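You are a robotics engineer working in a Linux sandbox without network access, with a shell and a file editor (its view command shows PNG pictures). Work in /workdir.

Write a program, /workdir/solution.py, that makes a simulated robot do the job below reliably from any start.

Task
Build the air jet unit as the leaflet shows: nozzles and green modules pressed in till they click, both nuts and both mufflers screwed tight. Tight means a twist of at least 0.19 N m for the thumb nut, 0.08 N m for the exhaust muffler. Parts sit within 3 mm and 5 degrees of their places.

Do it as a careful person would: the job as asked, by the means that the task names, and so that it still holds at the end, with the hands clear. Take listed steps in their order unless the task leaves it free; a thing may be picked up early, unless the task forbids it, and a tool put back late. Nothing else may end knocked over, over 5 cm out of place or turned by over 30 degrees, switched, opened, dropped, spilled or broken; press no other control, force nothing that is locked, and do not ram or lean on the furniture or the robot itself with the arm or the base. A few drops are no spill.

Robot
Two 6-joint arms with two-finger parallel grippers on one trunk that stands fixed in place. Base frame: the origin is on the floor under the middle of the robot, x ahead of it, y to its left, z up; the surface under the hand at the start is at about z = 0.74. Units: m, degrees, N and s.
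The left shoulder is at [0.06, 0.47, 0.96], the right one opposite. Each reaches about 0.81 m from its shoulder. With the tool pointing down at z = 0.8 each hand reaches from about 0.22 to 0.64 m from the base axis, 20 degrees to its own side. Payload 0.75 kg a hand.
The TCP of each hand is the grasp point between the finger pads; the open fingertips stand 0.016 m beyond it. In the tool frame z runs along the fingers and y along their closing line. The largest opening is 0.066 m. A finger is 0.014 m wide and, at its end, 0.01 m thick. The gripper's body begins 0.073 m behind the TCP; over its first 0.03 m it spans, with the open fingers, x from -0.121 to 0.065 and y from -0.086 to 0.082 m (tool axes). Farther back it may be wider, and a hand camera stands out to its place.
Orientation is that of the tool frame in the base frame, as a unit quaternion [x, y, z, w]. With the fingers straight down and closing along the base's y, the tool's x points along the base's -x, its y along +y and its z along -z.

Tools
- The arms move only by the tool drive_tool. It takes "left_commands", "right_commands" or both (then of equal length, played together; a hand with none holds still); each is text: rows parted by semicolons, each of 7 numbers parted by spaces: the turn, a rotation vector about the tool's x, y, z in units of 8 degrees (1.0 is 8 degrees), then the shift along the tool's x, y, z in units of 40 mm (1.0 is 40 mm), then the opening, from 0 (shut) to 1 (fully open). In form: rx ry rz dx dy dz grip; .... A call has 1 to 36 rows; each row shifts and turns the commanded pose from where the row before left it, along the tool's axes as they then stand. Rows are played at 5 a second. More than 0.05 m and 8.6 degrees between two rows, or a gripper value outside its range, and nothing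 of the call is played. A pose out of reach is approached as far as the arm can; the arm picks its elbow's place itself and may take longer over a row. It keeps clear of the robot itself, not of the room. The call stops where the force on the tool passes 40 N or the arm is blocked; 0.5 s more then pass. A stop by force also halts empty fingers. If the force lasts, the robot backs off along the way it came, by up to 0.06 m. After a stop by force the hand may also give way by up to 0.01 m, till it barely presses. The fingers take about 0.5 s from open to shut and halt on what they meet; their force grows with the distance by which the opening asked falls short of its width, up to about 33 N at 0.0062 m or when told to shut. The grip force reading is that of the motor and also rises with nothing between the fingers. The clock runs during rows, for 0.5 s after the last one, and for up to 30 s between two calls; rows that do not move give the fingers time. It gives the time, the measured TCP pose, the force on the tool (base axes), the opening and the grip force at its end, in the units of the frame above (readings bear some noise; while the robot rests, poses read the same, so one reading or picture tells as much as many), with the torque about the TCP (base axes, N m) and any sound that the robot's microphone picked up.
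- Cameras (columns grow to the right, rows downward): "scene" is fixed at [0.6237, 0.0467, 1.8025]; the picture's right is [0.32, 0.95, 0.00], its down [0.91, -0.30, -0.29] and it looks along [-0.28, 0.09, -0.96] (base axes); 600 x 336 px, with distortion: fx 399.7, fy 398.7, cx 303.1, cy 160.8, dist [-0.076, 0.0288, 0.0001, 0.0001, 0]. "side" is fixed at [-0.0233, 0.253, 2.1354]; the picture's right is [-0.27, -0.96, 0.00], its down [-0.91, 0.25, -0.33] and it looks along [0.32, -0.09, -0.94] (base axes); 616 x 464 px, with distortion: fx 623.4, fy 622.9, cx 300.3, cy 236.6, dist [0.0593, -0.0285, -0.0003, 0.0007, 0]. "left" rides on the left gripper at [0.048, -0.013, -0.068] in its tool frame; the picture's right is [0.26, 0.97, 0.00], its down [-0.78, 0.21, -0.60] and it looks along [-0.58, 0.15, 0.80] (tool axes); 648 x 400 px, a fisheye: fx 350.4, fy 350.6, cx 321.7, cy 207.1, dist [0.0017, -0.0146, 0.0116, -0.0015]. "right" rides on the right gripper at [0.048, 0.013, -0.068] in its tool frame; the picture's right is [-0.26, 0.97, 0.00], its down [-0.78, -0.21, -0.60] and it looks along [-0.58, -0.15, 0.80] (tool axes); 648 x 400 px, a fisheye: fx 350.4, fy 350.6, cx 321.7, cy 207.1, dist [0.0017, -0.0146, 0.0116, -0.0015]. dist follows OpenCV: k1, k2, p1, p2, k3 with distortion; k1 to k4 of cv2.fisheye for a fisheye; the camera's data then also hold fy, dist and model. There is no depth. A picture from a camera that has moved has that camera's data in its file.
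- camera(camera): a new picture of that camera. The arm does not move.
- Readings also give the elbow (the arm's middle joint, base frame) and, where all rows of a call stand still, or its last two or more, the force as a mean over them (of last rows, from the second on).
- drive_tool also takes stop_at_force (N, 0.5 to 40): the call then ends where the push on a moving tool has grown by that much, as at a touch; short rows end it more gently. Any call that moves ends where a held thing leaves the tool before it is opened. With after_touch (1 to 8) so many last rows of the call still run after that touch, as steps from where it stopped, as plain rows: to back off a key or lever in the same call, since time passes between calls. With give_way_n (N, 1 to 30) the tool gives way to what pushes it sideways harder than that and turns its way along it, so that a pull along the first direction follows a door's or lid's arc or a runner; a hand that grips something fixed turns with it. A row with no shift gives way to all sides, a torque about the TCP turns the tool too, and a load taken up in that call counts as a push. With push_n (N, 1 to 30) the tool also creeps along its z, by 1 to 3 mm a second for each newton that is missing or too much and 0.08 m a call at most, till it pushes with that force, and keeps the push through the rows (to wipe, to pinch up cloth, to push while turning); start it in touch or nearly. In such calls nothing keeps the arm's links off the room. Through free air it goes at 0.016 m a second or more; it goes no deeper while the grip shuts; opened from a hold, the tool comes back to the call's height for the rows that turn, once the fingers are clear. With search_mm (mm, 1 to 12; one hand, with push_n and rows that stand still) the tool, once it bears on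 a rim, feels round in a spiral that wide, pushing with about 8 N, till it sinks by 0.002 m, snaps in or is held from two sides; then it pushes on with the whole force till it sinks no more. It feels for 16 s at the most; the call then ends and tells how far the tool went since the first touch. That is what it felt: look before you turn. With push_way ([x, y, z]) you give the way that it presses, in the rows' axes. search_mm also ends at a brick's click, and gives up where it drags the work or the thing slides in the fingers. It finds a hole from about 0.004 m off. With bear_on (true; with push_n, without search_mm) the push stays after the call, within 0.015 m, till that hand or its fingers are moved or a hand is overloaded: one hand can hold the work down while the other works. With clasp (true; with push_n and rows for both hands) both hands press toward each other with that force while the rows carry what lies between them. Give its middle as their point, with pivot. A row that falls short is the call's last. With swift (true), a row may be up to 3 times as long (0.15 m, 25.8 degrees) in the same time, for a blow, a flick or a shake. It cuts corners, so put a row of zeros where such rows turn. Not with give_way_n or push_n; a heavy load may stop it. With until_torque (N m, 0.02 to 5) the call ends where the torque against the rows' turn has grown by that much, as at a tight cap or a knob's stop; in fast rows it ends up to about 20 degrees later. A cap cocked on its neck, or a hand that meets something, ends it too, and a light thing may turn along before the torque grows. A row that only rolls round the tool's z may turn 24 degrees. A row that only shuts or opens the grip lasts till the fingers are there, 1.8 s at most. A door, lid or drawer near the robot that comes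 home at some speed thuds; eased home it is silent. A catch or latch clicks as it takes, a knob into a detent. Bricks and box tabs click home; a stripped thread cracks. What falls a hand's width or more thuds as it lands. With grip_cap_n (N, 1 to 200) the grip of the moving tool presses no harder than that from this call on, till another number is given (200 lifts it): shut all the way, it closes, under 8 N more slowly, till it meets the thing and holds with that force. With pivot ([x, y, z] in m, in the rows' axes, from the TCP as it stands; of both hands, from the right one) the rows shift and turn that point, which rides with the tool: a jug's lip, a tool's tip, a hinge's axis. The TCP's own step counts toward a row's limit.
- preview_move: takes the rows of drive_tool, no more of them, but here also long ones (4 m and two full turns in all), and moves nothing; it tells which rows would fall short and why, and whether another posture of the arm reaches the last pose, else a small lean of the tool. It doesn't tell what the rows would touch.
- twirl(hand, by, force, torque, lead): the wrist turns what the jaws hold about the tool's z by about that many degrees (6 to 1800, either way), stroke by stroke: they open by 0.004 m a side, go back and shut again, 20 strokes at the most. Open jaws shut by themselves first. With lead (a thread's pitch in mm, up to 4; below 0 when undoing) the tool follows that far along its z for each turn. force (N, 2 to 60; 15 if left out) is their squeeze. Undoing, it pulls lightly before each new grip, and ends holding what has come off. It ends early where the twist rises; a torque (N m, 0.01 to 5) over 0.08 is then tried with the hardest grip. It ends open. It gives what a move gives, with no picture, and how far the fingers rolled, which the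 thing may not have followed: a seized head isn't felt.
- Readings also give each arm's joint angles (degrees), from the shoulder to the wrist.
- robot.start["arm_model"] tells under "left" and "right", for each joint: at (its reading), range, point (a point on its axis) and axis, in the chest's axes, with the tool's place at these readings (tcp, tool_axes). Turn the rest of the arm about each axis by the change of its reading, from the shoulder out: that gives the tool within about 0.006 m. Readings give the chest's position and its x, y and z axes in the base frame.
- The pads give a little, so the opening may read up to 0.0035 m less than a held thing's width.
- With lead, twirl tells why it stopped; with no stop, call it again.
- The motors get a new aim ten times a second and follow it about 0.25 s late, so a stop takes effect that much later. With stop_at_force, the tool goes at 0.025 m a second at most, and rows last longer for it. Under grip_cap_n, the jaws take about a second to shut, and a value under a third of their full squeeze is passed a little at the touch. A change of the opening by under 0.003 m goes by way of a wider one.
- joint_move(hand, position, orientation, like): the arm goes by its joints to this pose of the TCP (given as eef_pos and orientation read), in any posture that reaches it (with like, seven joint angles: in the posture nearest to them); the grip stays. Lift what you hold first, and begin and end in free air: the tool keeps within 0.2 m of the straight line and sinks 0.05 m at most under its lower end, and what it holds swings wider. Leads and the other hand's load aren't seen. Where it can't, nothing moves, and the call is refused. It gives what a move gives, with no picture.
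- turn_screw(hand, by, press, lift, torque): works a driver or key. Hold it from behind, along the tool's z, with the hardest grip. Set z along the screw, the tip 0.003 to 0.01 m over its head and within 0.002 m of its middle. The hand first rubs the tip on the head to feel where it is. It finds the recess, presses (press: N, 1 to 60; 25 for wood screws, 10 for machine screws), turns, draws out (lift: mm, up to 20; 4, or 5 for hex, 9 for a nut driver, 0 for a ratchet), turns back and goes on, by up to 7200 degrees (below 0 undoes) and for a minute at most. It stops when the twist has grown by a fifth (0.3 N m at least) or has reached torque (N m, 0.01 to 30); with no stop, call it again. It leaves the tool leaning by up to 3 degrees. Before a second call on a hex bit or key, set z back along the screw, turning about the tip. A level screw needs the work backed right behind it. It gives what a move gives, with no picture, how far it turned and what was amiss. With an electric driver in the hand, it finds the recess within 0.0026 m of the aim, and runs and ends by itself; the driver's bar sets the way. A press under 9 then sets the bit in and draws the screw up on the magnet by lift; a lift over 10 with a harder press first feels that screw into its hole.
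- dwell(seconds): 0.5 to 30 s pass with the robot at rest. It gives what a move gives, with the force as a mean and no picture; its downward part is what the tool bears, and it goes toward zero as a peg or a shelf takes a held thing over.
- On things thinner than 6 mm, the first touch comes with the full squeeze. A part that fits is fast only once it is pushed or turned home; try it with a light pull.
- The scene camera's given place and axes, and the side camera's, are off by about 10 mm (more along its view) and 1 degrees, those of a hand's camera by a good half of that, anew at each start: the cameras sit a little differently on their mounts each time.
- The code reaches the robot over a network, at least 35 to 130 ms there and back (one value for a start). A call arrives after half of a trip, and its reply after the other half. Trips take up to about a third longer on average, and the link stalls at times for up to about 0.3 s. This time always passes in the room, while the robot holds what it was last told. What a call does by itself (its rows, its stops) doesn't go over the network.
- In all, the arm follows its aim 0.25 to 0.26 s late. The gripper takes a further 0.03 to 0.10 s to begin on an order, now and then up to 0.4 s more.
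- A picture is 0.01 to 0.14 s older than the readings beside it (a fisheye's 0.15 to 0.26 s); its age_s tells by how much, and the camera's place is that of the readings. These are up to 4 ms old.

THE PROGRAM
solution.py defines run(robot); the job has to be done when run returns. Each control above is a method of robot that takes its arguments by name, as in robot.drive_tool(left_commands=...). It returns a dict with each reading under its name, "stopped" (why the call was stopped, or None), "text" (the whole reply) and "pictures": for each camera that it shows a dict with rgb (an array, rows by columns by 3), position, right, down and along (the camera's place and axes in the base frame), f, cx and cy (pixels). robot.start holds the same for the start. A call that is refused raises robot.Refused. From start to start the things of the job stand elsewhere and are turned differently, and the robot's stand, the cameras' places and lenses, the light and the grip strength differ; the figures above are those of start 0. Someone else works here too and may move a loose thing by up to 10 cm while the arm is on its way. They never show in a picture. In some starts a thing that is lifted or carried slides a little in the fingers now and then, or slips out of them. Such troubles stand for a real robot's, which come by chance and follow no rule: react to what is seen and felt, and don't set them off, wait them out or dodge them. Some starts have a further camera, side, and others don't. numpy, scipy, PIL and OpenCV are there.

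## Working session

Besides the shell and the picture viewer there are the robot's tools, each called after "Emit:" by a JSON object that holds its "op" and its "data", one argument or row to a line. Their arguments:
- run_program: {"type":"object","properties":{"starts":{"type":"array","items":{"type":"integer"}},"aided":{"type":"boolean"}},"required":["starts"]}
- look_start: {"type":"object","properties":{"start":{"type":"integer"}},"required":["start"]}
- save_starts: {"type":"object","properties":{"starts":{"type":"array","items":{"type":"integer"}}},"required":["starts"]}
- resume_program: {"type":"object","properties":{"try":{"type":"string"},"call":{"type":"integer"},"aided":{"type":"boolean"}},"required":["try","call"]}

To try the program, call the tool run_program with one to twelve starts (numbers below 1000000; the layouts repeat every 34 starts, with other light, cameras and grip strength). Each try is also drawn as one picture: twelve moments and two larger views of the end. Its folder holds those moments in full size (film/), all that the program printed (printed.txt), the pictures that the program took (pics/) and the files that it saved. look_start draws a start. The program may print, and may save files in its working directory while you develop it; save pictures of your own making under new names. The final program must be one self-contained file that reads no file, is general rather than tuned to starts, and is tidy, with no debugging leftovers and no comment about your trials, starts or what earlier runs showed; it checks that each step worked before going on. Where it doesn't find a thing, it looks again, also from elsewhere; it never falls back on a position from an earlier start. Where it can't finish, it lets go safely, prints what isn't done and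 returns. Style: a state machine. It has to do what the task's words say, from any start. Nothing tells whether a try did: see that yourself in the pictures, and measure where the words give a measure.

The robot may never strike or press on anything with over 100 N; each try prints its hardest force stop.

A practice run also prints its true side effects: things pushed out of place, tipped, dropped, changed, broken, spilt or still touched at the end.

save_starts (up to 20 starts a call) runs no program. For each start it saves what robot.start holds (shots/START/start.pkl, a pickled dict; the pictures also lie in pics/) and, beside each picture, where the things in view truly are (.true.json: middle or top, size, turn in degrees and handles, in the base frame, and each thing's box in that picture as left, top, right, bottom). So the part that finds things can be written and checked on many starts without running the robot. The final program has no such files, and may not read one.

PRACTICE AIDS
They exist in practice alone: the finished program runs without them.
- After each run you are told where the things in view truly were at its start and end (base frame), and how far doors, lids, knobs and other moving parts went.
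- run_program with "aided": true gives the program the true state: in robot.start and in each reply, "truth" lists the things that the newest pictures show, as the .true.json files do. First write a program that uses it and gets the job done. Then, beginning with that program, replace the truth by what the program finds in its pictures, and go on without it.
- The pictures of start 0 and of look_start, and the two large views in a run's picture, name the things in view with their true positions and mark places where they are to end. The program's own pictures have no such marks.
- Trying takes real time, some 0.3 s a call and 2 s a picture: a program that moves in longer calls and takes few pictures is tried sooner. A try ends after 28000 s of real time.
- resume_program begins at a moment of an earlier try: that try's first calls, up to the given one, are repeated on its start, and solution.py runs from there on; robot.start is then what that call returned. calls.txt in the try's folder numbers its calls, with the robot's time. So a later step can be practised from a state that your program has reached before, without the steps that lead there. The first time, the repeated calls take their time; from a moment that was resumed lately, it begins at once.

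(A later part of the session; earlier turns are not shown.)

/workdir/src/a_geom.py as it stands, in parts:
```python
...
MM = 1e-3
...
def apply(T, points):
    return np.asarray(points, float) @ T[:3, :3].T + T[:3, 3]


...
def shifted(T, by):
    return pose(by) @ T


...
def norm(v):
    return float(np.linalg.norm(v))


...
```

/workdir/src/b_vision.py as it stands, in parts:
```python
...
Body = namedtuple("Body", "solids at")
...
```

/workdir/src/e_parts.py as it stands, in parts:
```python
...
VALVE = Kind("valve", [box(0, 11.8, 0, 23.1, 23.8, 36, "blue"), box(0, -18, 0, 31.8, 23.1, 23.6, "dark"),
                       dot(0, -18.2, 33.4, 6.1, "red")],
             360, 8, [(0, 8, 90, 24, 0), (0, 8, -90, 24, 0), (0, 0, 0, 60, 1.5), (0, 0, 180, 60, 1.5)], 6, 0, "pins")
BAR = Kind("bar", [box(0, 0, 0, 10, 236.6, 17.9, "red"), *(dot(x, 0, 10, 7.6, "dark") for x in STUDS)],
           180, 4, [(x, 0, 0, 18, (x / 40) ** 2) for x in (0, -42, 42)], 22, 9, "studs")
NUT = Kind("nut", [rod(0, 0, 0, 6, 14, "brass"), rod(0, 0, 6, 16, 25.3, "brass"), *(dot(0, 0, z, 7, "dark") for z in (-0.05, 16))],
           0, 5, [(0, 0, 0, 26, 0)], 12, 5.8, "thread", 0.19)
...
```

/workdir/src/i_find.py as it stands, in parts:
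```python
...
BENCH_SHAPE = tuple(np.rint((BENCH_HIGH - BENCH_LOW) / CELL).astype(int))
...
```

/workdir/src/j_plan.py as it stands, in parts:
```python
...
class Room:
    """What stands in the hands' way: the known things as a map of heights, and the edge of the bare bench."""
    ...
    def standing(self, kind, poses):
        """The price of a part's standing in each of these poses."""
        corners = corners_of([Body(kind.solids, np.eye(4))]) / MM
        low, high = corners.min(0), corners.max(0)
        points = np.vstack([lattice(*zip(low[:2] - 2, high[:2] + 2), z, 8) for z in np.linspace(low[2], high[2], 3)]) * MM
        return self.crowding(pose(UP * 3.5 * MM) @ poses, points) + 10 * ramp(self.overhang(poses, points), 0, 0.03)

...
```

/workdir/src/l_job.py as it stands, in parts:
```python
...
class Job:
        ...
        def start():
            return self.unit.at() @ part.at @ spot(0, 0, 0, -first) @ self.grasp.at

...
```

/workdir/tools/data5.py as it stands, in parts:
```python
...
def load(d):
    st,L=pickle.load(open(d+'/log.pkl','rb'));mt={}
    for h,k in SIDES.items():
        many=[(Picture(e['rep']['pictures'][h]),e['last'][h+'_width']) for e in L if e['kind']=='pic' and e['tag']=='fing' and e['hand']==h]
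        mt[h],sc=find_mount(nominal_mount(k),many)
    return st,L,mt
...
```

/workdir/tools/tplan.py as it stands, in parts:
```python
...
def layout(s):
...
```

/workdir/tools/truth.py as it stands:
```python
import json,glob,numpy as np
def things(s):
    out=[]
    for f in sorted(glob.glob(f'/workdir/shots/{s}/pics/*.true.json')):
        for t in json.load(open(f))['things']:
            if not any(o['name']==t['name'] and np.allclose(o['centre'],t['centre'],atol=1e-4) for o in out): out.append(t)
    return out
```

```bash
cd /workdir; cat src/b_vision.py src/i_find.py
```

```text
from a_geom import *


# --------------------------------------------------------------- pictures

PAINTS = {name: np.array(rgb) for name, rgb in dict(
    grey=(0.60, 0.60, 0.60), dark=(0.20, 0.20, 0.20), white=(0.68, 0.68, 0.68),
    brass=(0.55, 0.42, 0.15), orange=(0.58, 0.28, 0.14), red=(0.66, 0.24, 0.22),
    green=(0.20, 0.50, 0.28), blue=(0.20, 0.34, 0.60), finger=(0.18, 0.18, 0.18)).items()}


def contrast(inside, outside):
    """Colour weights under which the step from one paint to the other measures 1."""
    step = PAINTS[inside] - PAINTS.get(outside, PAINTS[inside])
    hue = step - step.mean()
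    if norm(step) < 0.2:
        return np.zeros(3)
    weights = hue + step.mean() * (0.1 if norm(hue) > 0.1 else 1.0)
    return weights / (weights @ step)


CONTRAST = np.array([[contrast(a, b) for b in [*PAINTS, None]] for a in PAINTS])
BRIGHTNESS = np.array([rgb.mean() for rgb in PAINTS.values()])
PAINT_INDEX = {name: k for k, name in enumerate([*PAINTS, None])}


class Picture:
    """One picture, balanced so that the table is a neutral grey, with its lens."""

    def __init__(self, shot):
        rgb = shot["rgb"].astype(np.float32)
        few = rgb[::4, ::4].reshape(-1, 3)
        level = few.mean(1)
        plain = (np.ptp(few, axis=1) < 0.3 * level) & (level > 0.55 * np.percentile(level, 90)) & (level < 240)
        grey = np.median(few[plain] if plain.sum() > 50 else few, axis=0)
        self.rgb = rgb * (0.6 / np.maximum(grey, 20)).astype(np.float32)
        self.size = np.array(rgb.shape[1::-1])
        self.marks = []  # DEV
        self.focal = np.array([shot["f"], shot.get("fy", shot["f"])])
        self.centre = np.array([shot["cx"], shot["cy"]])
        self.fisheye = shot.get("model") == "fisheye"
        dist = np.r_[np.ravel(shot.get("dist", [])), np.zeros(5)]
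        self.bend = dist[:4] if self.fisheye else np.r_[dist[:2], dist[4], 0]
        self.given = pose(shot["position"], np.c_[shot["right"], shot["down"], shot["along"]])
        self.given[:3, :3] = Rotation.from_matrix(self.given[:3, :3]).as_matrix()

    def stretch(self, r):
        s = np.minimum(r * r, 2.0)
        return 1 + s * (self.bend[0] + s * (self.bend[1] + s * (self.bend[2] + s * self.bend[3])))

    def project(self, points):
        """Pixels of points given in the camera's frame."""
        off = np.hypot(points[..., 0], points[..., 1]) + 1e-12
        r = np.arctan2(off, points[..., 2]) if self.fisheye else off / np.maximum(points[..., 2], 1e-3)
        return points[..., :2] * (r * self.stretch(r) / off)[..., None] * self.focal + self.centre

    def rays(self, pixels):
        """Unit rays, in the camera's frame, through pixels."""
        q = (np.asarray(pixels, float) - self.centre) / self.focal
        seen = np.linalg.norm(q, axis=-1) + 1e-12
        r = seen
        for _ in range(4):
            r = seen / self.stretch(r)
        angle = r if self.fisheye else np.arctan(r)
        return np.concatenate([q * (np.sin(angle) / seen)[..., None], np.cos(angle)[..., None]], -1)

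    def inside(self, pixels, margin=3):
        return ((pixels >= margin) & (pixels <= self.size - 1 - margin)).all(-1)

    def sample(self, pixels):
        """Colours at an array of pixels with two leading dimensions."""
        return cv2.remap(self.rgb, pixels.astype(np.float32), None, cv2.INTER_LINEAR, borderMode=cv2.BORDER_REPLICATE)

    def slopes(self, blur):
        """Colour gradients at that blur, scaled so that a clean step of 1 measures about 1."""
        soft = cv2.GaussianBlur(self.rgb, (0, 0), blur)
        gain = 2.5 * math.hypot(blur, 1.2) / 8
        return np.dstack([cv2.Sobel(soft, -1, 1, 0), cv2.Sobel(soft, -1, 0, 1)]) * gain


Body = namedtuple("Body", "solids at")
Fit = namedtuple("Fit", "step spread score count")


def first_hits(bodies, eye, rays):
    """For each ray the depth and the paint of what it meets first, the table by default."""
    depth = np.full(len(rays), np.inf)
    paint = np.full(len(rays), PAINT_INDEX["grey"])
    for solids, at in bodies:
        local_eye, local_rays = apply(inv(at), eye), rays @ at[:3, :3]
        for solid in solids:
            d = solid.hit(local_eye, local_rays)
            nearer = d < depth
            depth[nearer], paint[nearer] = d[nearer], PAINT_INDEX[solid.paint]
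    return depth, paint


class Outline:
    """The colour edges that some bodies should show in a picture, once moved by a step about a pivot."""

    def __init__(self, picture, camera, bodies, others, pivot, step, gap=3.0):
        self.picture, self.pivot = picture, inv(camera) @ pivot
        move = pivot @ nudge(step) @ inv(pivot)
        bodies = [Body(solids, move @ at) for solids, at in bodies]
        eye = camera[:3, 3]
        found = [(np.zeros((0, 3)),) * 3 + (np.zeros(0, int),)]
        for solids, at in bodies:
            local_eye = apply(inv(at), eye)
            for solid in solids:
                if solid.traced:
                    p, way, out = solid.outline(local_eye)
                    found.append((apply(at, p), way @ at[:3, :3].T, out @ at[:3, :3].T,
                                  np.full(len(p), PAINT_INDEX[solid.paint])))
        points, ways, outs, paints = (np.concatenate(part) for part in zip(*found))
        pixels, ahead, outside = (picture.project(apply(inv(camera), points + d * 1e-4)) for d in (0, ways, outs))
        normals = unit(ahead - pixels)[:, ::-1] * [1, -1]
        normals *= np.sign(((outside - pixels) * normals).sum(1))[:, None]
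        keep = np.flatnonzero(picture.inside(pixels, 4))
        cell = (np.floor(pixels[keep] / gap) @ [1, 1000] * 10 + paints[keep]) * 2 + (normals[keep] @ [0.6, 0.8] > 0)
        keep = keep[np.unique(cell, return_index=True)[1]]
        points, pixels, normals, paints = points[keep], pixels[keep], normals[keep], paints[keep]
        probes = np.vstack([pixels - normals * 1.2, pixels + normals * 0.5, pixels + normals * 2.5])
        depth, paint = first_hits([*bodies, *others], eye, picture.rays(probes) @ camera[:3, :3].T)
        depth, paint = depth.reshape(3, -1), paint.reshape(3, -1)
        far = np.linalg.norm(points - eye, axis=1)
        weights = CONTRAST[paints, paint[1]]
        keep = ((paint[0] == paints) & (paint[1] == paint[2]) & (depth.min(0) > far - 12 * MM)
                & (depth[1] > far - 1.5 * MM) & weights.any(1))
        self.points = apply(inv(move @ pivot), points[keep])
        self.normals, self.weights = normals[keep], weights[keep]
        self.brightness = (BRIGHTNESS[paints[keep]] + BRIGHTNESS[paint[1, keep]]) / 2

    def pixels(self, step):
        return self.picture.project(apply(self.pivot @ nudge(step), self.points))

    def linear(self, step):
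        """The pixels after a step, and their derivatives by that step."""
        at = [self.pixels(step + d) for d in np.vstack([np.zeros(6), np.eye(6) * 1e-5])]
        return at[0], np.stack([(a - at[0]) * 1e5 for a in at[1:]], -1)

    def scan(self, step, spread):
        """The best step on a grid of those shifts along x and y and turns about z that the spread allows."""
        some = slice(None, None, max(1, len(self.points) // 160))
        probe = (self.normals[some, :, None] * self.weights[some, None, :]).reshape(-1, 6).astype(np.float32)
        slope = np.abs(self.linear(step)[1][some])
        sigma = np.sqrt(np.diag(spread))
        reach, turn = 2.5 * sigma[:2].max(), 2.5 * sigma[5]
        per_metre = np.median(slope[:, :, :2].max((1, 2)))
        per_radian = np.percentile(slope[:, :, 5].max(1), 80)
        if max(reach * per_metre, turn * per_radian) < 6:
            return step
        blur = max(1.5, reach * per_metre / 16)
        slopes = self.picture.slopes(blur)
        shifts = np.linspace(-reach, reach, 2 * math.ceil(reach * per_metre / blur / 1.3) + 1)
        turns = np.linspace(-turn, turn, 2 * min(10, int(turn * per_radian / blur / 2 + 0.5)) + 1)
        grid = np.stack(np.meshgrid(shifts, shifts, [0.0]), -1).reshape(-1, 3)
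        best = (-np.inf, step)
        for yaw in turns - turns.mean():
            turned = step + [0, 0, 0, 0, 0, yaw]
            pixels = self.picture.project(apply(self.pivot, apply(nudge(turned), self.points[some]) + grid[:, None]))
            u, v = np.moveaxis(np.clip(np.rint(pixels), 0, self.picture.size - 1).astype(int), -1, 0)
            strength = -np.einsum("hnk,nk->hn", slopes[v, u], probe) * self.picture.inside(pixels)
            score = np.clip(strength, -0.2, 0.6).mean(1)
            score -= 0.004 * (((grid / sigma[:3]) ** 2).sum(1) + (yaw / sigma[5]) ** 2)
            k = score.argmax()
            if score[k] > best[0]:
                best = (score[k], turned + np.r_[grid[k], 0, 0, 0])
        return best[1]

    def edges(self, step, reach):
        """Along each normal: how far off the likeliest edge lies, how strong it is, and how a step moves it."""
        pixels, slope = self.linear(step)
        run = np.arange(-reach - 2.0, reach + 2.01, 0.5)
        line = pixels[:, None] + self.normals[:, None] * run[:, None]
        side = (self.normals[:, ::-1] * [1, -1])[:, None]
        colours = sum(self.picture.sample(line + side * k) for k in (-1, 0, 1)) / 3
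        shadow = np.clip(colours.mean((1, 2)) / self.brightness, 0.35, 1.0)
        level = np.einsum("nsk,nk->ns", colours, self.weights / shadow[:, None])
        drop = (level[:, :-6] + level[:, 1:-5] - level[:, 5:-1] - level[:, 6:]) * 0.7
        run = run[3:-3]
        mid = drop[:, 1:-1]
        peaks = np.where((mid >= drop[:, :-2]) & (mid > drop[:, 2:]), mid, 0)
        k = (np.minimum(peaks, 1.0) * np.exp(-0.5 * (run[1:-1] / reach) ** 2)).argmax(1)
        rows = np.arange(len(k))
        before, peak, after = drop[rows, k], drop[rows, k + 1], drop[rows, k + 2]
        fine = np.clip(0.5 * (after - before) / np.maximum(2 * peak - before - after, 1e-6), -1, 1)
        strength = peaks[rows, k] * self.picture.inside(pixels)
        return run[k + 1] + 0.5 * fine, strength, np.einsum("nk,nkj->nj", self.normals, slope)


def weakest_share(ways, found):
    """The share of the edges that were found, among those that face the worst way: a bar's sides alone don't place it."""
    some, every = (rows.T @ rows + 2 * np.eye(3) for rows in (ways[found], ways))
    return np.linalg.eigvals(np.linalg.solve(every, some)).real.min()


def match(picture, camera, bodies, others, pivot, spread, start=np.zeros(6), search=True):
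    """The step about the pivot that lays the bodies best on the picture; spread is its covariance beforehand."""
    step, prior = np.array(start, float), np.linalg.inv(spread)
    traced_at = None
    for reach in (0, 8, 5, 3, 2.5) if search else (5, 3, 2.5):
        if traced_at is None or np.abs(outline.pixels(step) - outline.pixels(traced_at)).max() > 6:
            outline, traced_at = Outline(picture, camera, bodies, others, pivot, step), step
        if len(outline.points) < 8:
            return Fit(step, spread, 0.0, 0)
        if not reach:
            step = outline.scan(step, spread)
            continue
        offset, strength, slope = outline.edges(step, reach)
        trust = np.clip((strength - 0.12) / 0.4, 0, 1)
        change = np.zeros(6)
        for scale in (1.0, 0.6, 0.4, 0.3, 0.3):
            weight = trust / (1 + ((offset - slope @ change) / (scale * reach)) ** 2) ** 2 / 2
            known = slope.T @ (slope * weight[:, None]) + prior
            change = np.linalg.solve(known, slope.T @ (weight * offset) - prior @ step)
        step = step + change
    good = (np.abs(offset - slope @ change) < 1.3) & (strength > 0.2)
    picture.marks.append((outline.pixels(step), good))  # DEV
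    share = min(good.mean(), 2 * weakest_share(unit(slope[:, :3]), good))
    return Fit(step, np.linalg.inv(known), float(share), int(good.sum()))


def spread_of(shift, turn):
    """A step's covariance from its likely shifts (mm) and turns (degrees), one or three of each."""
    return np.diag(np.r_[np.broadcast_to(shift, 3) * MM, np.broadcast_to(turn, 3) * DEG] ** 2)
from h_sight import *


# ------------------------------------------------------- finding things afresh

CELL = 2 * MM
BENCH_LOW, BENCH_HIGH = np.array([0.10, -0.50]), np.array([0.90, 0.85])
BENCH_SHAPE = tuple(np.rint((BENCH_HIGH - BENCH_LOW) / CELL).astype(int))
HUES = dict(red=(0, 11), orange=(21, 10), brass=(39, 11), green=(138, 25), blue=(-139, 25))


def bench_points(z):
    """The middles of the bench map's cells at that height."""
    cells = np.moveaxis(np.indices(BENCH_SHAPE), 0, -1)
    return np.dstack([BENCH_LOW + cells * CELL, np.full(BENCH_SHAPE, z)])


def cell_of(points):
    """Flat indices into a bench map."""
    i, j = (np.clip(((points[..., k] - BENCH_LOW[k]) / CELL + 0.5).astype(np.int32), 0, BENCH_SHAPE[k] - 1) for k in (0, 1))
    return i * BENCH_SHAPE[1] + j


def disc(radius):
    size = 2 * round(radius / CELL) + 1
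    return cv2.getStructuringElement(cv2.MORPH_ELLIPSE, (size, size))


def ramp(value, low, high):
    return np.clip((value - low) / (high - low), 0, 1)


class TopView:
    """A picture laid flat on a level plane, with how much each cell looks like each paint."""

    def __init__(self, picture, camera, z, shades=()):
        points = bench_points(z)
        local = apply(inv(camera), points)
        pixels = picture.project(local)
        self.seen = picture.inside(pixels, 1) & (camera[2, 3] - z > 0.5 * np.linalg.norm(local, axis=-1)) & (local[..., 2] > 0)
        if shades:
            self.seen[self.seen] = np.isinf(first_hits(shades, camera[:3, 3], unit(points[self.seen] - camera[:3, 3]))[0])
        self.rgb = picture.sample(pixels)
        red, green, blue = np.moveaxis(self.rgb, -1, 0)
        a, b = red - (green + blue) / 2, (green - blue) * 0.866
        self.level = self.rgb.max(-1)
        self.hue, self.colourful = np.arctan2(b, a) / DEG, ramp(np.hypot(a, b) / (self.level + 0.05), 0.17, 0.32)

    def looks(self, paint):
        if paint in HUES:
            hue, width = HUES[paint]
            return self.colourful * np.exp(-(wrap(self.hue - hue, 360) / width) ** 4)
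        around = cv2.medianBlur(np.clip(self.level * 200, 1, 255).astype(np.uint8), 45) / 200
        ratio = self.level / around
        return (ramp(ratio, 0.85, 0.6) if paint == "dark" else ramp(ratio, 1.02, 1.15)) * (1 - self.colourful)


def probes_of(bodies):
    """For each paint that shows from above: points just inside its patches, and points around them."""
    corners = np.vstack([apply(at, solid.corners) for solids, at in bodies for solid in solids])
    low, high = corners.min(0) - 0.014, corners.max(0) + 0.014
    grid = np.stack(np.meshgrid(*(np.arange(low[k], high[k], MM) for k in (0, 1)), [0.0]), -1)[:, :, 0]
    eye = UP * 50
    depth, paints = first_hits(bodies, eye, unit(grid.reshape(-1, 3) - eye))
    probes, heights = {}, []
    for paint in [*HUES, "dark", "white"]:
        patch = (paints == PAINT_INDEX[paint]).reshape(grid.shape[:2]).astype(np.uint8)
        inside, outside = (cv2.distanceTransform(mask, cv2.DIST_L2, 3) for mask in (patch, 1 - patch))
        inner, outer = (inside > min(2.5, inside.max() / 2)) & (inside < 7), (outside > 7) & (outside < 11)
        if inner.sum() > 30 and inside.max() > 2:
            chance = np.random.default_rng(0)
            probes[paint] = (math.sqrt(inner.sum()), chance.permutation(grid[inner])[:48], chance.permutation(grid[outer])[:48])
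            heights.append(eye[2] - depth[inner.ravel()])
    return probes, float(np.concatenate(heights).mean())


def sightings(picture, camera, shades, thing, least=0.45):
    """The poses on the table in which a picture may show a thing, the likeliest first."""
    (probes, z), turns = probes_of(thing.bodies(flat(z=TABLE))), thing.kind.turns
    view = TopView(picture, camera, z - 3 * MM, shades)
    seen = view.seen.ravel()
    looks = {paint: (view.looks(paint) * view.seen).ravel() for paint in probes}
    key = max(probes, key=lambda paint: probes[paint][0] * (1 if paint in HUES else 0.7))
    seeds = np.zeros(BENCH_SHAPE, bool)
    seeds[::2, ::2] = looks[key].reshape(BENCH_SHAPE)[::2, ::2] > 0.6
    seeds = bench_points(0)[seeds]
    inner = probes[key][1]
    anchor = inner[np.linalg.norm(inner - inner.mean(0), axis=1).argmin()]
    size = np.linalg.norm(inner - anchor, axis=1).max()
    found = []
    for yaw in np.arange(0, max(turns, 1), 5 if size > 0.05 else 15) * DEG:
        turn = flat(yaw=yaw)
        at = seeds - apply(turn, anchor)
        at = at[looks[key][cell_of(at[:, None] + apply(turn, inner[:10]))].mean(1) > 0.35]
        score, shown = 0, 0
        for paint, (weight, *rings) in probes.items():
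            cells = [cell_of(at[:, None] + apply(turn, ring)) for ring in rings]
            inside, outside = (looks[paint][c].sum(1) / np.maximum(seen[c].sum(1), 8) for c in cells)
            share = seen[cells[0]].mean(1) * weight / sum(p[0] for p in probes.values())
            score, shown = score + share * (inside - outside), shown + share
        score = score / np.sqrt(np.maximum(shown, 0.1))
        found += [(score[k], *at[k, :2], yaw) for k in np.flatnonzero(score > least)]
    best = []
    for score, x, y, yaw in sorted(found, reverse=True):
        if all(math.hypot(x - u, y - v) > max(size, 0.02) or abs(wrap(yaw - w, max(turns, 1) * DEG)) > 100 * DEG
               for u, v, w in best):
            best.append((x, y, yaw))
            if len(best) < 4: log("   sighted", thing.kind.name, score, x, y, yaw / DEG)  # DEV
    return [flat(x, y, TABLE, yaw) for x, y, yaw in best]


def convex_patch(points):
    """The corners, for OpenCV's fill with shift=4, of the patch that these points span on a bench map."""
    return cv2.convexHull(((points[:, :2] - BENCH_LOW)[:, ::-1] / CELL * 16).astype(np.int32))


def bare_table(view, known):
    """A map of the table: where the things have stood, and on from there as far as it looks plain and alike."""
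    soft = cv2.GaussianBlur(view.rgb, (0, 0), 1.2) + 0.02
    rough = cv2.morphologyEx(np.log(soft.mean(-1)), cv2.MORPH_GRADIENT, disc(0.004))
    plain = view.seen & (rough < 0.07) & (view.colourful < 0.3) & (view.level > 0.33)
    ahead = (np.abs(bench_points(0)[..., :2] - [0.45, 0.1]) < [0.12, 0.35]).all(-1)
    tint = np.log(soft[..., 0] / soft[..., 2])
    plain &= np.abs(tint - np.median(tint[plain & ahead])) < 0.08
    sure = np.zeros(BENCH_SHAPE, np.uint8)
    if len(known):
        cv2.fillConvexPoly(sure, convex_patch(known), 1, shift=4)
    regions = cv2.connectedComponents(cv2.morphologyEx(plain.astype(np.uint8), cv2.MORPH_OPEN, disc(0.012)), connectivity=4)[1]
    wide = np.flatnonzero(np.bincount(regions[ahead])[1:] * CELL ** 2 > 0.005) + 1
    return cv2.morphologyEx(np.isin(regions, wide).astype(np.uint8) | sure, cv2.MORPH_CLOSE, disc(0.04))


def airspace_over(table):
    """How far inside the free air each cell lies: over the bare table, or between it and the robot."""
    free = np.maximum.accumulate(table[::-1], axis=0)[::-1] & (bench_points(0)[..., 0] < 0.36) | table
    return (cv2.distanceTransform(free, cv2.DIST_L2, 5) - cv2.distanceTransform(1 - free, cv2.DIST_L2, 5)) * CELL
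```

View /tmp/a.png

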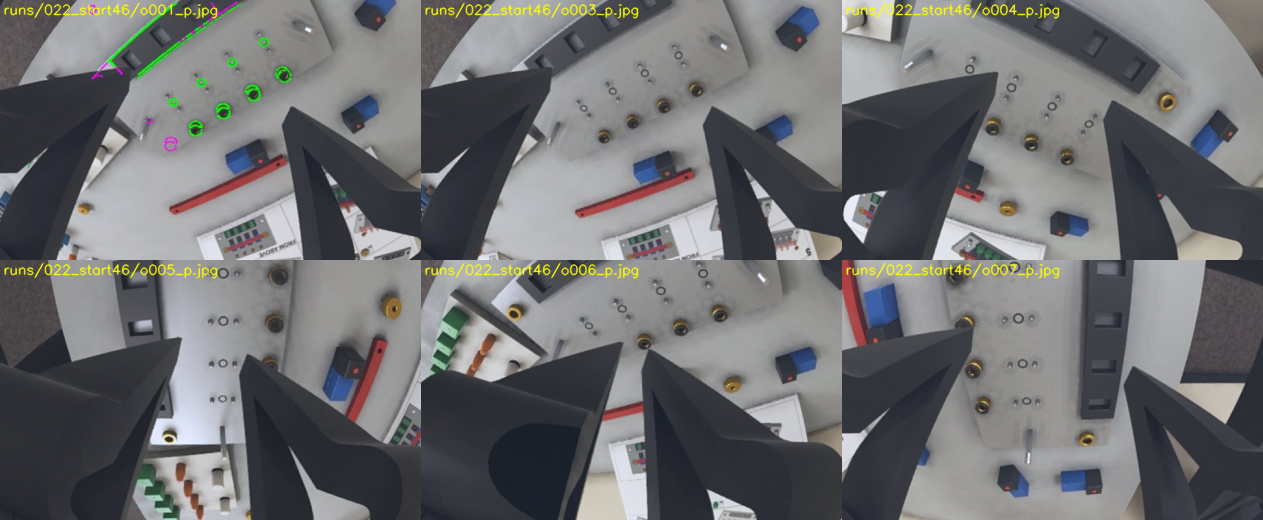

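```bash
cd /workdir; cat > /tmp/far.py <<'E'
import sys; sys.path[:0]=['/workdir/src','/workdir/tools']
from tplan import *
rng=np.random.default_rng(0)
def r(p): return min(norm(p[:2]-a.shoulder[:2]) for a in arms)
tot={}
for s in range(34):
    M,tray,parts,fixed,air,st=layout(s); out=[]
    for i,(k,a) in enumerate(parts):
        if k in (VALVE,NUT,BAR):
            room=Room(fixed+[Body(kk.solids,aa) for j,(kk,aa) in enumerate(parts) if j!=i],np.ones(BENCH_SHAPE))
            ang=rng.uniform(0,6.283,300); d=rng.uniform(.06,.1,300)
            P=np.array([shifted(a,[dd*math.cos(t),dd*math.sin(t),0]) for t,dd in zip(ang,d)])
            ok=(room.standing(k,P)<0.35)&(P[:,0,3]>M[0,3]-.16)
            P=P[ok]
            if k is BAR: R=np.array([min(r(apply(p,(x,0,0))) for x in (-.105,0,.105)) for p in P])
            else: R=np.array([r(p[:3,3]) for p in P])
            if len(R): tot.setdefault(k.name,[]).append([np.mean(R>v) for v in (.69,.70,.715,.73,.745,.76,.78)])
            if r(a[:3,3])>.64: out.append('%s(%.0f,%.0f)r%.0f'%(k.name,*a[:2,3]/MM,r(a[:3,3])/MM))
    print(s,'M %.0f %.0f'%tuple(M[:2,3]/MM),*out)
for k,v in tot.items(): print(k,np.round(np.mean(v,0),3))
E
python3 /tmp/far.py
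```

```text
0 M 371 170 nut(529,-17)r652
1 M 376 212 nut(576,51)r665
2 M 444 280
3 M 379 221
4 M 364 191
5 M 365 185
6 M 356 148
7 M 355 172
8 M 396 203 nut(605,8)r714
9 M 356 156 nut(586,-50)r673
10 M 371 211 nut(642,-111)r684
11 M 470 138 valve(667,162)r681 nut(547,-41)r649
12 M 411 160 bar(617,48)r699
13 M 329 143
14 M 331 159
15 M 462 152 valve(653,132)r683 valve(623,21)r720 nut(598,-114)r645
16 M 344 165
17 M 342 162 nut(590,110)r641
18 M 406 150 bar(634,134)r665 nut(573,-24)r680
19 M 402 168 nut(636,-90)r690 nut(566,46)r660
20 M 347 143
21 M 396 196
22 M 291 192
23 M 376 141 bar(616,29)r710
24 M 315 168 nut(594,-10)r704
25 M 424 184 nut(683,226)r669
26 M 434 152 nut(608,-107)r657 nut(578,22)r685
27 M 515 175 valve(715,439)r656 nut(612,45)r697
28 M 372 170 nut(623,84)r683
29 M 463 146 valve(693,318)r651 nut(640,62)r709
30 M 388 138 nut(527,14)r653 nut(574,-54)r661
31 M 353 303
32 M 455 185 bar(628,100)r678 nut(613,-76)r679
33 M 433 185 bar(571,39)r668
valve [0.027 0.023 0.018 0.013 0.009 0.005 0.001]
bar [0.06  0.043 0.02  0.006 0.001 0.    0.   ]
nut [0.182 0.148 0.101 0.066 0.038 0.018 0.003]
```

```bash
cd /workdir; for d in runs/01[7-9]_* runs/020_* runs/022_*; do [ -f $d/log.txt ] || continue; grep -n "has left the fingers" $d/log.txt | while IFS=: read n rest; do echo "== $d $rest"; sed -n "$((n-9)),$((n-1))p" $d/log.txt | grep -v "pic \|obs\|settled" | cut -c1-170; sed -n "$n,\$p" $d/log.txt | grep -m1 "^found"; done; done
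```

```text
== runs/017_start1 SETBACK call 285 lift the valve has left the fingers
      J 281 l 4 [ 10.02  28.73  21.31  -2.85  41.87 143.5 ] [-0.18 -0.5  -0.28 -0.2   0.24 -0.18] 38.4
      J 282 l 2 [ 10.01  28.71  21.36  -1.91  41.63 142.38] [-0.07 -0.76 -0.66  0.22  0.06 -0.43] 38.4
      J 283 l 1 [ 10.01  28.75  21.27  -1.83  41.45 141.96] [-0.08 -0.81 -0.57  0.14  0.24 -0.01] 23.2
   shut 23.2 33.0 [-1.1 -0.3  0.7]
STATE lift call 283 t 507.8 fit valve
      J 284 l 8 [ 10.06  22.27  20.55  -2.02  48.46 141.98] [-0.13 -1.48 -1.13 -0.11  0.39  0.28] 0.0
   STOP left [-1.3 -0.9  0.3] stopped in row 8 (left hand): the held thing left the tool; the commanded pose is now the measured one
      J 285 l 0 [  9.99  22.25  20.57  -1.87  48.96 141.8 ] [-0.02 -1.14 -0.63 -0.14 -0.19  0.  ] 0.0
found valve [443.31 527.64] -42.71
== runs/017_start14 SETBACK call 321 recover the bar has left the fingers
   load bar 0.83 106 [0.41 0.36 1.2 ] [-1.32 -3.85 -0.53] 
   sunk [ 2.52  6.    7.42 -1.2  -3.98  3.48]
SETBACK call 319 sink the bar did not go into its seat
STATE recover call 319 t 622.1 fit bar
      J 320 l 8 [ -54.47   29.14   -0.07   15.07   73.89 -139.72] [ 0.08 -2.39 -1.42  0.27  1.91  0.41] 0.0
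   STOP left [-0.3 -0.3  0.7] stopped in row 7 (left hand): the held thing left the tool; the commanded pose is now the measured one
      J 321 l 0 [ -54.52   29.24   -0.15   15.05   73.89 -139.92] [ 0.12 -1.31 -0.31  0.13  0.15  0.16] 0.0
== runs/018_start19 SETBACK call 80 lift the bar has left the fingers
      J 76 l 2 [-24.83  60.01 -40.66  -3.68  68.65  66.45] [-0.13 -2.58  0.62  0.05 -0.5  -0.14] 32.0
      J 77 l 2 [-24.84  60.04 -40.41  -3.73  68.87  65.97] [-0.14 -1.15 -0.38 -0.26  0.11 -0.02] 32.0
      J 78 l 1 [-24.86  60.03 -40.38  -3.73  68.85  65.96] [-0.12 -1.14 -0.41 -0.26  0.12 -0.01] 17.2
   shut 17.2 30.6 [ 2.5 -0.8 -0.2]
STATE lift call 78 t 150.3 fit bar
      J 79 l 8 [-24.86  55.94 -41.13  -3.77  73.99  66.06] [-0.15 -2.44 -0.82 -0.01 -0.15 -0.02] 0.0
   STOP left [-5.6  3.1  0.2] stopped in row 8 (left hand): the held thing left the tool; the commanded pose is now the measured one
      J 80 l 0 [-24.84  56.03 -41.23  -3.84  74.15  66.1 ] [-0.17 -1.72 -0.03  0.02 -0.32  0.05] 0.0
found bar [572.21 222.87] 86.65
== runs/019_start5 SETBACK call 240 lift the nut has left the fingers
      J 236 l 2 [-27.42  63.74 -46.34 -10.32  59.4   37.25] [ 0.04 -1.52 -1.21  0.22  0.22 -0.25] 39.9
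      J 237 l 2 [-27.41  63.79 -46.49 -10.32  59.52  37.34] [ 0.03 -1.58 -1.15  0.04  0.26 -0.03] 39.9
      J 238 l 1 [-27.41  63.77 -46.61 -10.41  59.77  37.25] [ 0.02 -1.56 -1.04  0.13  0.01  0.06] 24.7
   shut 24.7 22.4 [-3.5  2.   0.8]
STATE lift call 238 t 423.9 fit nut
      J 239 l 8 [-27.37  59.41 -47.29  -9.84  64.76  36.45] [-0.07 -2.05 -1.21  0.16 -0.1  -0.55] 0.0
   STOP left [-3.2  2.  -0.2] hardest press of base, trunk or arm so far: 32 N | stops so far: 1 | stopped in row 8 (left hand): the held thing left the tool; the command
      J 240 l 0 [-27.38  59.39 -47.27  -9.71  64.74  36.4 ] [-0.01 -1.47 -0.67 -0.12  0.04  0.09] 0.0
== runs/020_start21 SETBACK call 166 lift the valve has left the fingers
      J 161 l 2 [-19.03  53.71 -34.94   1.62  72.23 140.43] [ 0.06 -0.74 -0.61 -0.22 -0.3  -0.31] 38.4
      J 162 l 4 [-18.96  56.25 -33.85   1.54  68.8  140.44] [-0.01 -0.61  0.01  0.05 -0.25  0.  ] 38.4
      J 163 l 2 [-18.99  56.6  -33.87   1.64  68.78 140.36] [ 0.02 -0.83 -0.45 -0.04 -0.39  0.08] 38.4
      J 164 l 2 [-19.01  56.33 -33.94   1.66  68.6  140.56] [ 0.03 -2.34 -0.38 -0.07 -0.31  0.18] 38.4
      J 165 l 1 [-19.03  56.32 -33.97   1.66  68.65 140.54] [ 0.05 -2.33 -0.34 -0.07 -0.36  0.19] 23.6
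   shut 23.6 28.0 [ 3.2 -1.6 -1. ]
STATE lift call 165 t 315.4 fit valve
      J 166 l 8 [-19.01  51.95 -35.39   1.63  73.92 140.61] [ 0.04 -2.08 -0.62 -0.   -0.1  -0.13] 0.0
found fallen valve [557.11 281.69 751.9 ] 90.0
== runs/020_start21 SETBACK call 531 recover the bar has left the fingers
      J 527 l 0 [-28.81  27.81  12.29 -28.3   47.76  89.04] [-0.02 -1.28 -0.47 -0.31 -0.03  0.1 ] 17.1
      J 528 l 2 [-28.81  27.83  12.18 -28.26  47.86  89.13] [ 0.04 -1.19 -0.5  -0.26 -0.14  0.04] 17.1
      J 529 l 2 [-28.76  27.86  12.05 -28.28  48.34  88.51] [-0.02 -0.82 -0.49  0.07 -0.19 -0.07] 17.1
SETBACK call 529 sink_bar the bar did not go onto its studs
STATE recover call 529 t 878.2 fit bar
      J 530 l 7 [-28.97  22.88  10.45 -26.1   52.8   85.29] [ 0.23 -1.76 -1.34  0.55  1.46 -1.1 ] 0.0
   STOP left [ 0.6 -0.3  1.4] stopped in row 7 (left hand): the held thing left the tool; the commanded pose is now the measured one
      J 531 l 0 [-28.97  22.9   10.49 -25.9   52.79  85.25] [ 0.03 -1.21 -0.66 -0.37 -0.15  0.2 ] 0.0
found fallen bar [408.66 194.   788.99] 0.0
== runs/022_start50 SETBACK call 351 lift the valve has left the fingers
      J 346 l 2 [-53.24  56.15 -40.96  -2.87  72.35  21.06] [-0.39 -0.62 -0.97 -0.01 -0.2   0.3 ] 38.4
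      J 347 l 4 [-53.26  58.79 -40.21  -2.96  69.07  21.38] [-0.14 -0.62 -0.06  0.31 -0.18  0.08] 38.4
      J 348 l 2 [-53.26  58.95 -39.63  -2.6   68.79  21.13] [-0.12 -0.67 -0.53  0.15 -0.03 -0.31] 38.4
      J 349 l 2 [-53.27  58.99 -40.34  -2.94  69.36  21.21] [-0.11 -1.58 -0.93  0.03 -0.25  0.28] 38.4
      J 350 l 1 [-53.25  58.94 -40.53  -3.02  69.47  21.4 ] [-0.12 -1.53 -0.74  0.11 -0.36  0.08] 22.9
   shut 22.9 28.2 [-2.9  5.3 -0.1]
STATE lift call 350 t 673.4 fit valve
      J 351 l 8 [-53.25  55.15 -42.13  -2.87  74.63  21.26] [-0.04 -2.41 -0.84 -0.02  0.    0.06] 0.2
found fallen valve [400.55   2.96 740.  ] 0.01
== runs/022_start52 SETBACK call 466 lift the nut has left the fingers
      J 461 l 2 [-63.06  62.82 -51.64   2.95  73.19 -13.88] [ 0.23 -0.04 -2.19  0.04  0.72 -0.21] 40.4
      J 462 l 4 [-63.15  66.08 -52.66   3.25  71.01 -13.91] [-0.32 -0.57 -0.92  0.3  -0.35  0.04] 40.4
      J 463 l 2 [-63.43  65.93 -52.12   3.42  70.45 -13.9 ] [-0.09 -2.23 -0.17 -0.04 -0.13  0.03] 40.4
      J 464 l 2 [-63.43  66.15 -52.59   3.88  70.9  -14.27] [ 0.09 -1.03 -0.31  0.21  0.02 -0.18] 40.4
      J 465 l 1 [-63.47  65.98 -52.14   4.17  70.84 -14.4 ] [ 0.13 -0.86 -0.77 -0.08  0.09 -0.04] 25.0
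   shut 25.0 22.5 [-2.3  5.8  1.9]
STATE lift call 465 t 851.9 fit nut
      J 466 l 8 [-63.49  62.41 -53.9    4.08  76.32 -14.13] [ 0.11 -2.3  -0.95  0.07 -0.26  0.35] 0.1
== runs/022_start55 SETBACK call 442 set_down the nut has left the fingers
   load nut 0.9 69 [ 0.01 -0.12  0.18] [-0.05 -0.02  0.02] 
STATE carry call 440 t 815.1 fit nut
   drop 1.99 [280.   0. 740.] False
STATE set_down call 440 t 815.1 fit nut
      [441] ['heard: thud']
      J 441 r 32 [ 38.28  37.77 -16.53  -5.85  46.14   7.77] [  16.54   20.71  -22.22   33.07   40.7  -138.39] 0.2
   STOP right [ 1.  -0.2  1. ] heard: thud | stopped in row 9 (right hand): the held thing left the tool; the commanded pose is now the measured one
      J 442 r 0 [ 38.24  37.79 -16.59  -5.79  46.29   7.83] [-0.   -1.44 -0.47 -0.11 -0.34 -0.22] 0.2
found fallen nut [ 573.75 -178.2   756.05] 180.0
== runs/022_start57 SETBACK call 386 lift the bar has left the fingers
STATE grip call 383 t 711.3 fit bar
      J 384 l 4 [-37.1   65.79 -42.22 -25.53  31.59  37.82] [ 0.03 -0.74 -0.84 -0.9  -0.52  0.98] 31.9
      J 385 l 1 [-37.11  65.89 -42.32 -25.93  31.49  38.01] [ 0.03 -0.84 -0.73 -0.49 -0.42  0.78] 17.0
   shut 17.0 27.4 [-6.8  4.7  2. ]
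STATE lift call 385 t 714.7 fit bar
      J 386 l 8 [-37.12  60.8  -40.5  -24.07  34.73  35.86] [ 0.03 -2.44 -0.6   0.59  0.23 -0.86] 0.0
found fallen bar [589.96   8.7  740.01] 0.02
== runs/022_start57 SETBACK call 551 lift the nut has left the fingers
STATE grip call 547 t 988.5 fit nut
      J 548 l 4 [-16.58  48.97 -18.38  -0.3   62.84   0.14] [-0.01 -0.63 -0.76  0.03 -0.54 -0.33] 40.6
      J 549 l 1 [-16.52  48.93 -18.35  -0.39  62.61   0.24] [-0.06 -0.59 -0.79  0.12 -0.31 -0.43] 24.5
   shut 24.5 27.4 [-4.   1.   0.6]
STATE lift call 549 t 991.7 fit nut
      J 550 l 8 [-16.55  44.1  -19.04  -0.69  67.75   0.19] [-0.08 -1.79 -1.13  0.25  0.13  0.01] 0.3
   STOP left [-0.5 -0.2  0.5] stopped in row 8 (left hand): the held thing left the tool; the commanded pose is now the measured one
      J 551 l 0 [-16.56  44.09 -18.98  -0.63  67.23   0.02] [-0.09 -1.29 -0.63 -0.11  0.32  0.11] 0.3
found fallen nut [561.37 317.9  740.05] 0.0
```

```bash
cd /workdir; python3 - <<'E'
import pickle
d=pickle.load(open('shots/0/start.pkl','rb'))
m=d['arm_model']['left']
print(m.keys() if isinstance(m,dict) else m)
for k,v in m.items(): print(k, v if k!='joints' else [ (j['at'],j['range']) for j in v])
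E
grep -h "out of reach" runs/02[0-2]_*/log.txt | cut -c1-260 | head; grep -h "^      J" runs/02[0-2]_*/log.txt | python3 -c "
import sys,re
R=[]
for l in sys.stdin:
    v=[float(x) for x in re.findall(r'-?\d+\.\d*',l)]
    if len(v)>=12 and v[1]>67.5: R.append((v[1],v[7],l.strip()[:110]))
for r in sorted(R)[-12:]: print(r[2])
"
```

```text
dict_keys(['at', 'range', 'point', 'axis', 'slides', 'tcp', 'tool_axes'])
at [40.77, 9.09, 0.0, 89.89, 0.0, 82.22, 40.53]
range [[-175.0, 175.0], [-104.0, 70.0], [0.0, 0.0], [2.0, 178.0], [-175.0, 175.0], [-105.0, 126.0], [-175.0, 175.0]]
point [[0.06, 0.47, -0.048], [0.06, 0.47, 0.0], [0.06, 0.47, 0.0], [0.1404, 0.4007, 0.2868], [0.29, 0.2717, 0.2556], [0.3648, 0.2072, 0.24], [0.3632, 0.2086, 0.1353]]
axis [[0.0, 0.0, -1.0], [0.653, 0.7573, 0.0], [0.0, 0.0, 0.0], [0.653, 0.7573, 0.0], [-0.7481, 0.645, 0.1561], [0.653, 0.7574, 0.0], [0.0159, -0.0137, 0.9998]]
slides [False, False, False, False, False, False, False]
tcp [0.3617, 0.2099, 0.0403]
tool_axes [[-0.9999, 0.0032, 0.0152], [0.0035, 0.9999, 0.0136], [-0.0151, 0.0137, -0.9998]]
   STOP right [0.2 0.2 1.2] right hand out of reach, approached as far as the arm can: row 4 (row 4: joint 2 at its end (1 is at the shoulder); short by 0.01 m and 0.0 degrees)
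   STOP right [1.  1.  1.4] right hand out of reach, approached as far as the arm can: row 4 (row 4: joint 2 at its end (1 is at the shoulder); short by 0.01 m and 0.0 degrees)
   STOP right [2.  1.9 0. ] right hand out of reach, approached as far as the arm can: row 4 (row 4: joint 2 at its end (1 is at the shoulder); short by 0.007 m and 1.0 degrees)
   STOP right [0.5 1.5 0.4] right hand out of reach, approached as far as the arm can: row 1 (row 1: joint 2 at its end (1 is at the shoulder); short by 0.003 m and 1.0 degrees)
   STOP right [2.  0.9 1.1] right hand out of reach, approached as far as the arm can: row 4 (row 4: joint 2 at its end (1 is at the shoulder); short by 0.013 m and 0.0 degrees)
   STOP right [1.1 0.4 2.1] right hand out of reach, approached as far as the arm can: row 3 (row 3: joint 2 at its end (1 is at the shoulder); short by 0.007 m and 0.0 degrees)
   STOP right [-2.3 -1.3  1. ] right hand out of reach, approached as far as the arm can: row 4 (row 4: joint 2 at its end (1 is at the shoulder); short by 0.011 m and 0.0 degrees)
   STOP right [-4.8 -2.2  1.5] right hand out of reach, approached as far as the arm can: row 4 (row 4: joint 2 at its end (1 is at the shoulder); short by 0.01 m and 0.0 degrees)
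   STOP right [1.  0.2 2.3] right hand out of reach, approached as far as the arm can: row 4 (row 4: joint 2 at its end (1 is at the shoulder); short by 0.008 m and 0.0 degrees)
   STOP right [-4.4 -2.9  1.7] right hand out of reach, approached as far as the arm can: row 5 (row 5: joint 2 at its end (1 is at the shoulder); short by 0.007 m and 0.0 degrees)
J 547 r 4 [  40.99   70.75  -54.78   39.9    83.92 -110.73] [-0.11  1.34 -2.31  0.33  0.16  0.35] 31.1
J 298 r 0 [ 29.43  70.76 -50.73  56.49  49.78 -82.9 ] [ 0.05 -1.5  -0.46  0.37 -0.39 -0.2 ] 39.8
J 260 r 0 [ 29.29  70.77 -50.49  56.94  50.24 -84.09] [ 0.05 -1.59 -0.56  0.23 -0.1   0.07] 39.8
J 557 r 4 [  40.95   70.8   -54.34   39.8    82.62 -111.29] [-0.06  0.88 -3.01  0.44  1.04  0.79] 31.1
J 543 r 0 [  41.03   70.82  -56.3    39.7    84.1  -110.37] [ 0.01 -1.26 -1.06  0.16  0.41  0.15] 31.1
J 560 r 1 [  40.92   70.88  -55.24   39.88   83.33 -111.03] [ 0.05 -0.8  -0.71  0.16 -0.02  0.4 ] 15.6
J 542 r 4 [  41.04   70.91  -56.45   39.71   84.32 -110.38] [-0.15  1.71 -2.98  0.37  0.43  0.04] 31.1
J 548 r 0 [  40.98   70.92  -55.3    39.84   84.62 -110.47] [ 0.01 -1.63  0.13  0.25 -0.67 -0.1 ] 31.1
J 553 r 0 [  40.98   70.94  -53.85   39.68   83.2  -110.5 ] [ 0.   -1.59 -0.22  0.2  -0.1  -0.03] 31.1
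J 559 r 0 [  40.92   70.96  -54.55   39.88   82.89 -111.23] [ 0.05 -0.89 -1.4   0.15  0.42  0.6 ] 31.1
J 552 r 4 [  40.98   70.96  -53.85   39.68   83.2  -110.5 ] [-0.13  0.85 -3.64  0.4   0.51 -0.07] 31.1
J 558 r 2 [  40.97   70.97  -54.65   39.72   82.8  -111.15] [-0.08  1.57 -3.79  0.71  1.66  1.68] 31.1
```

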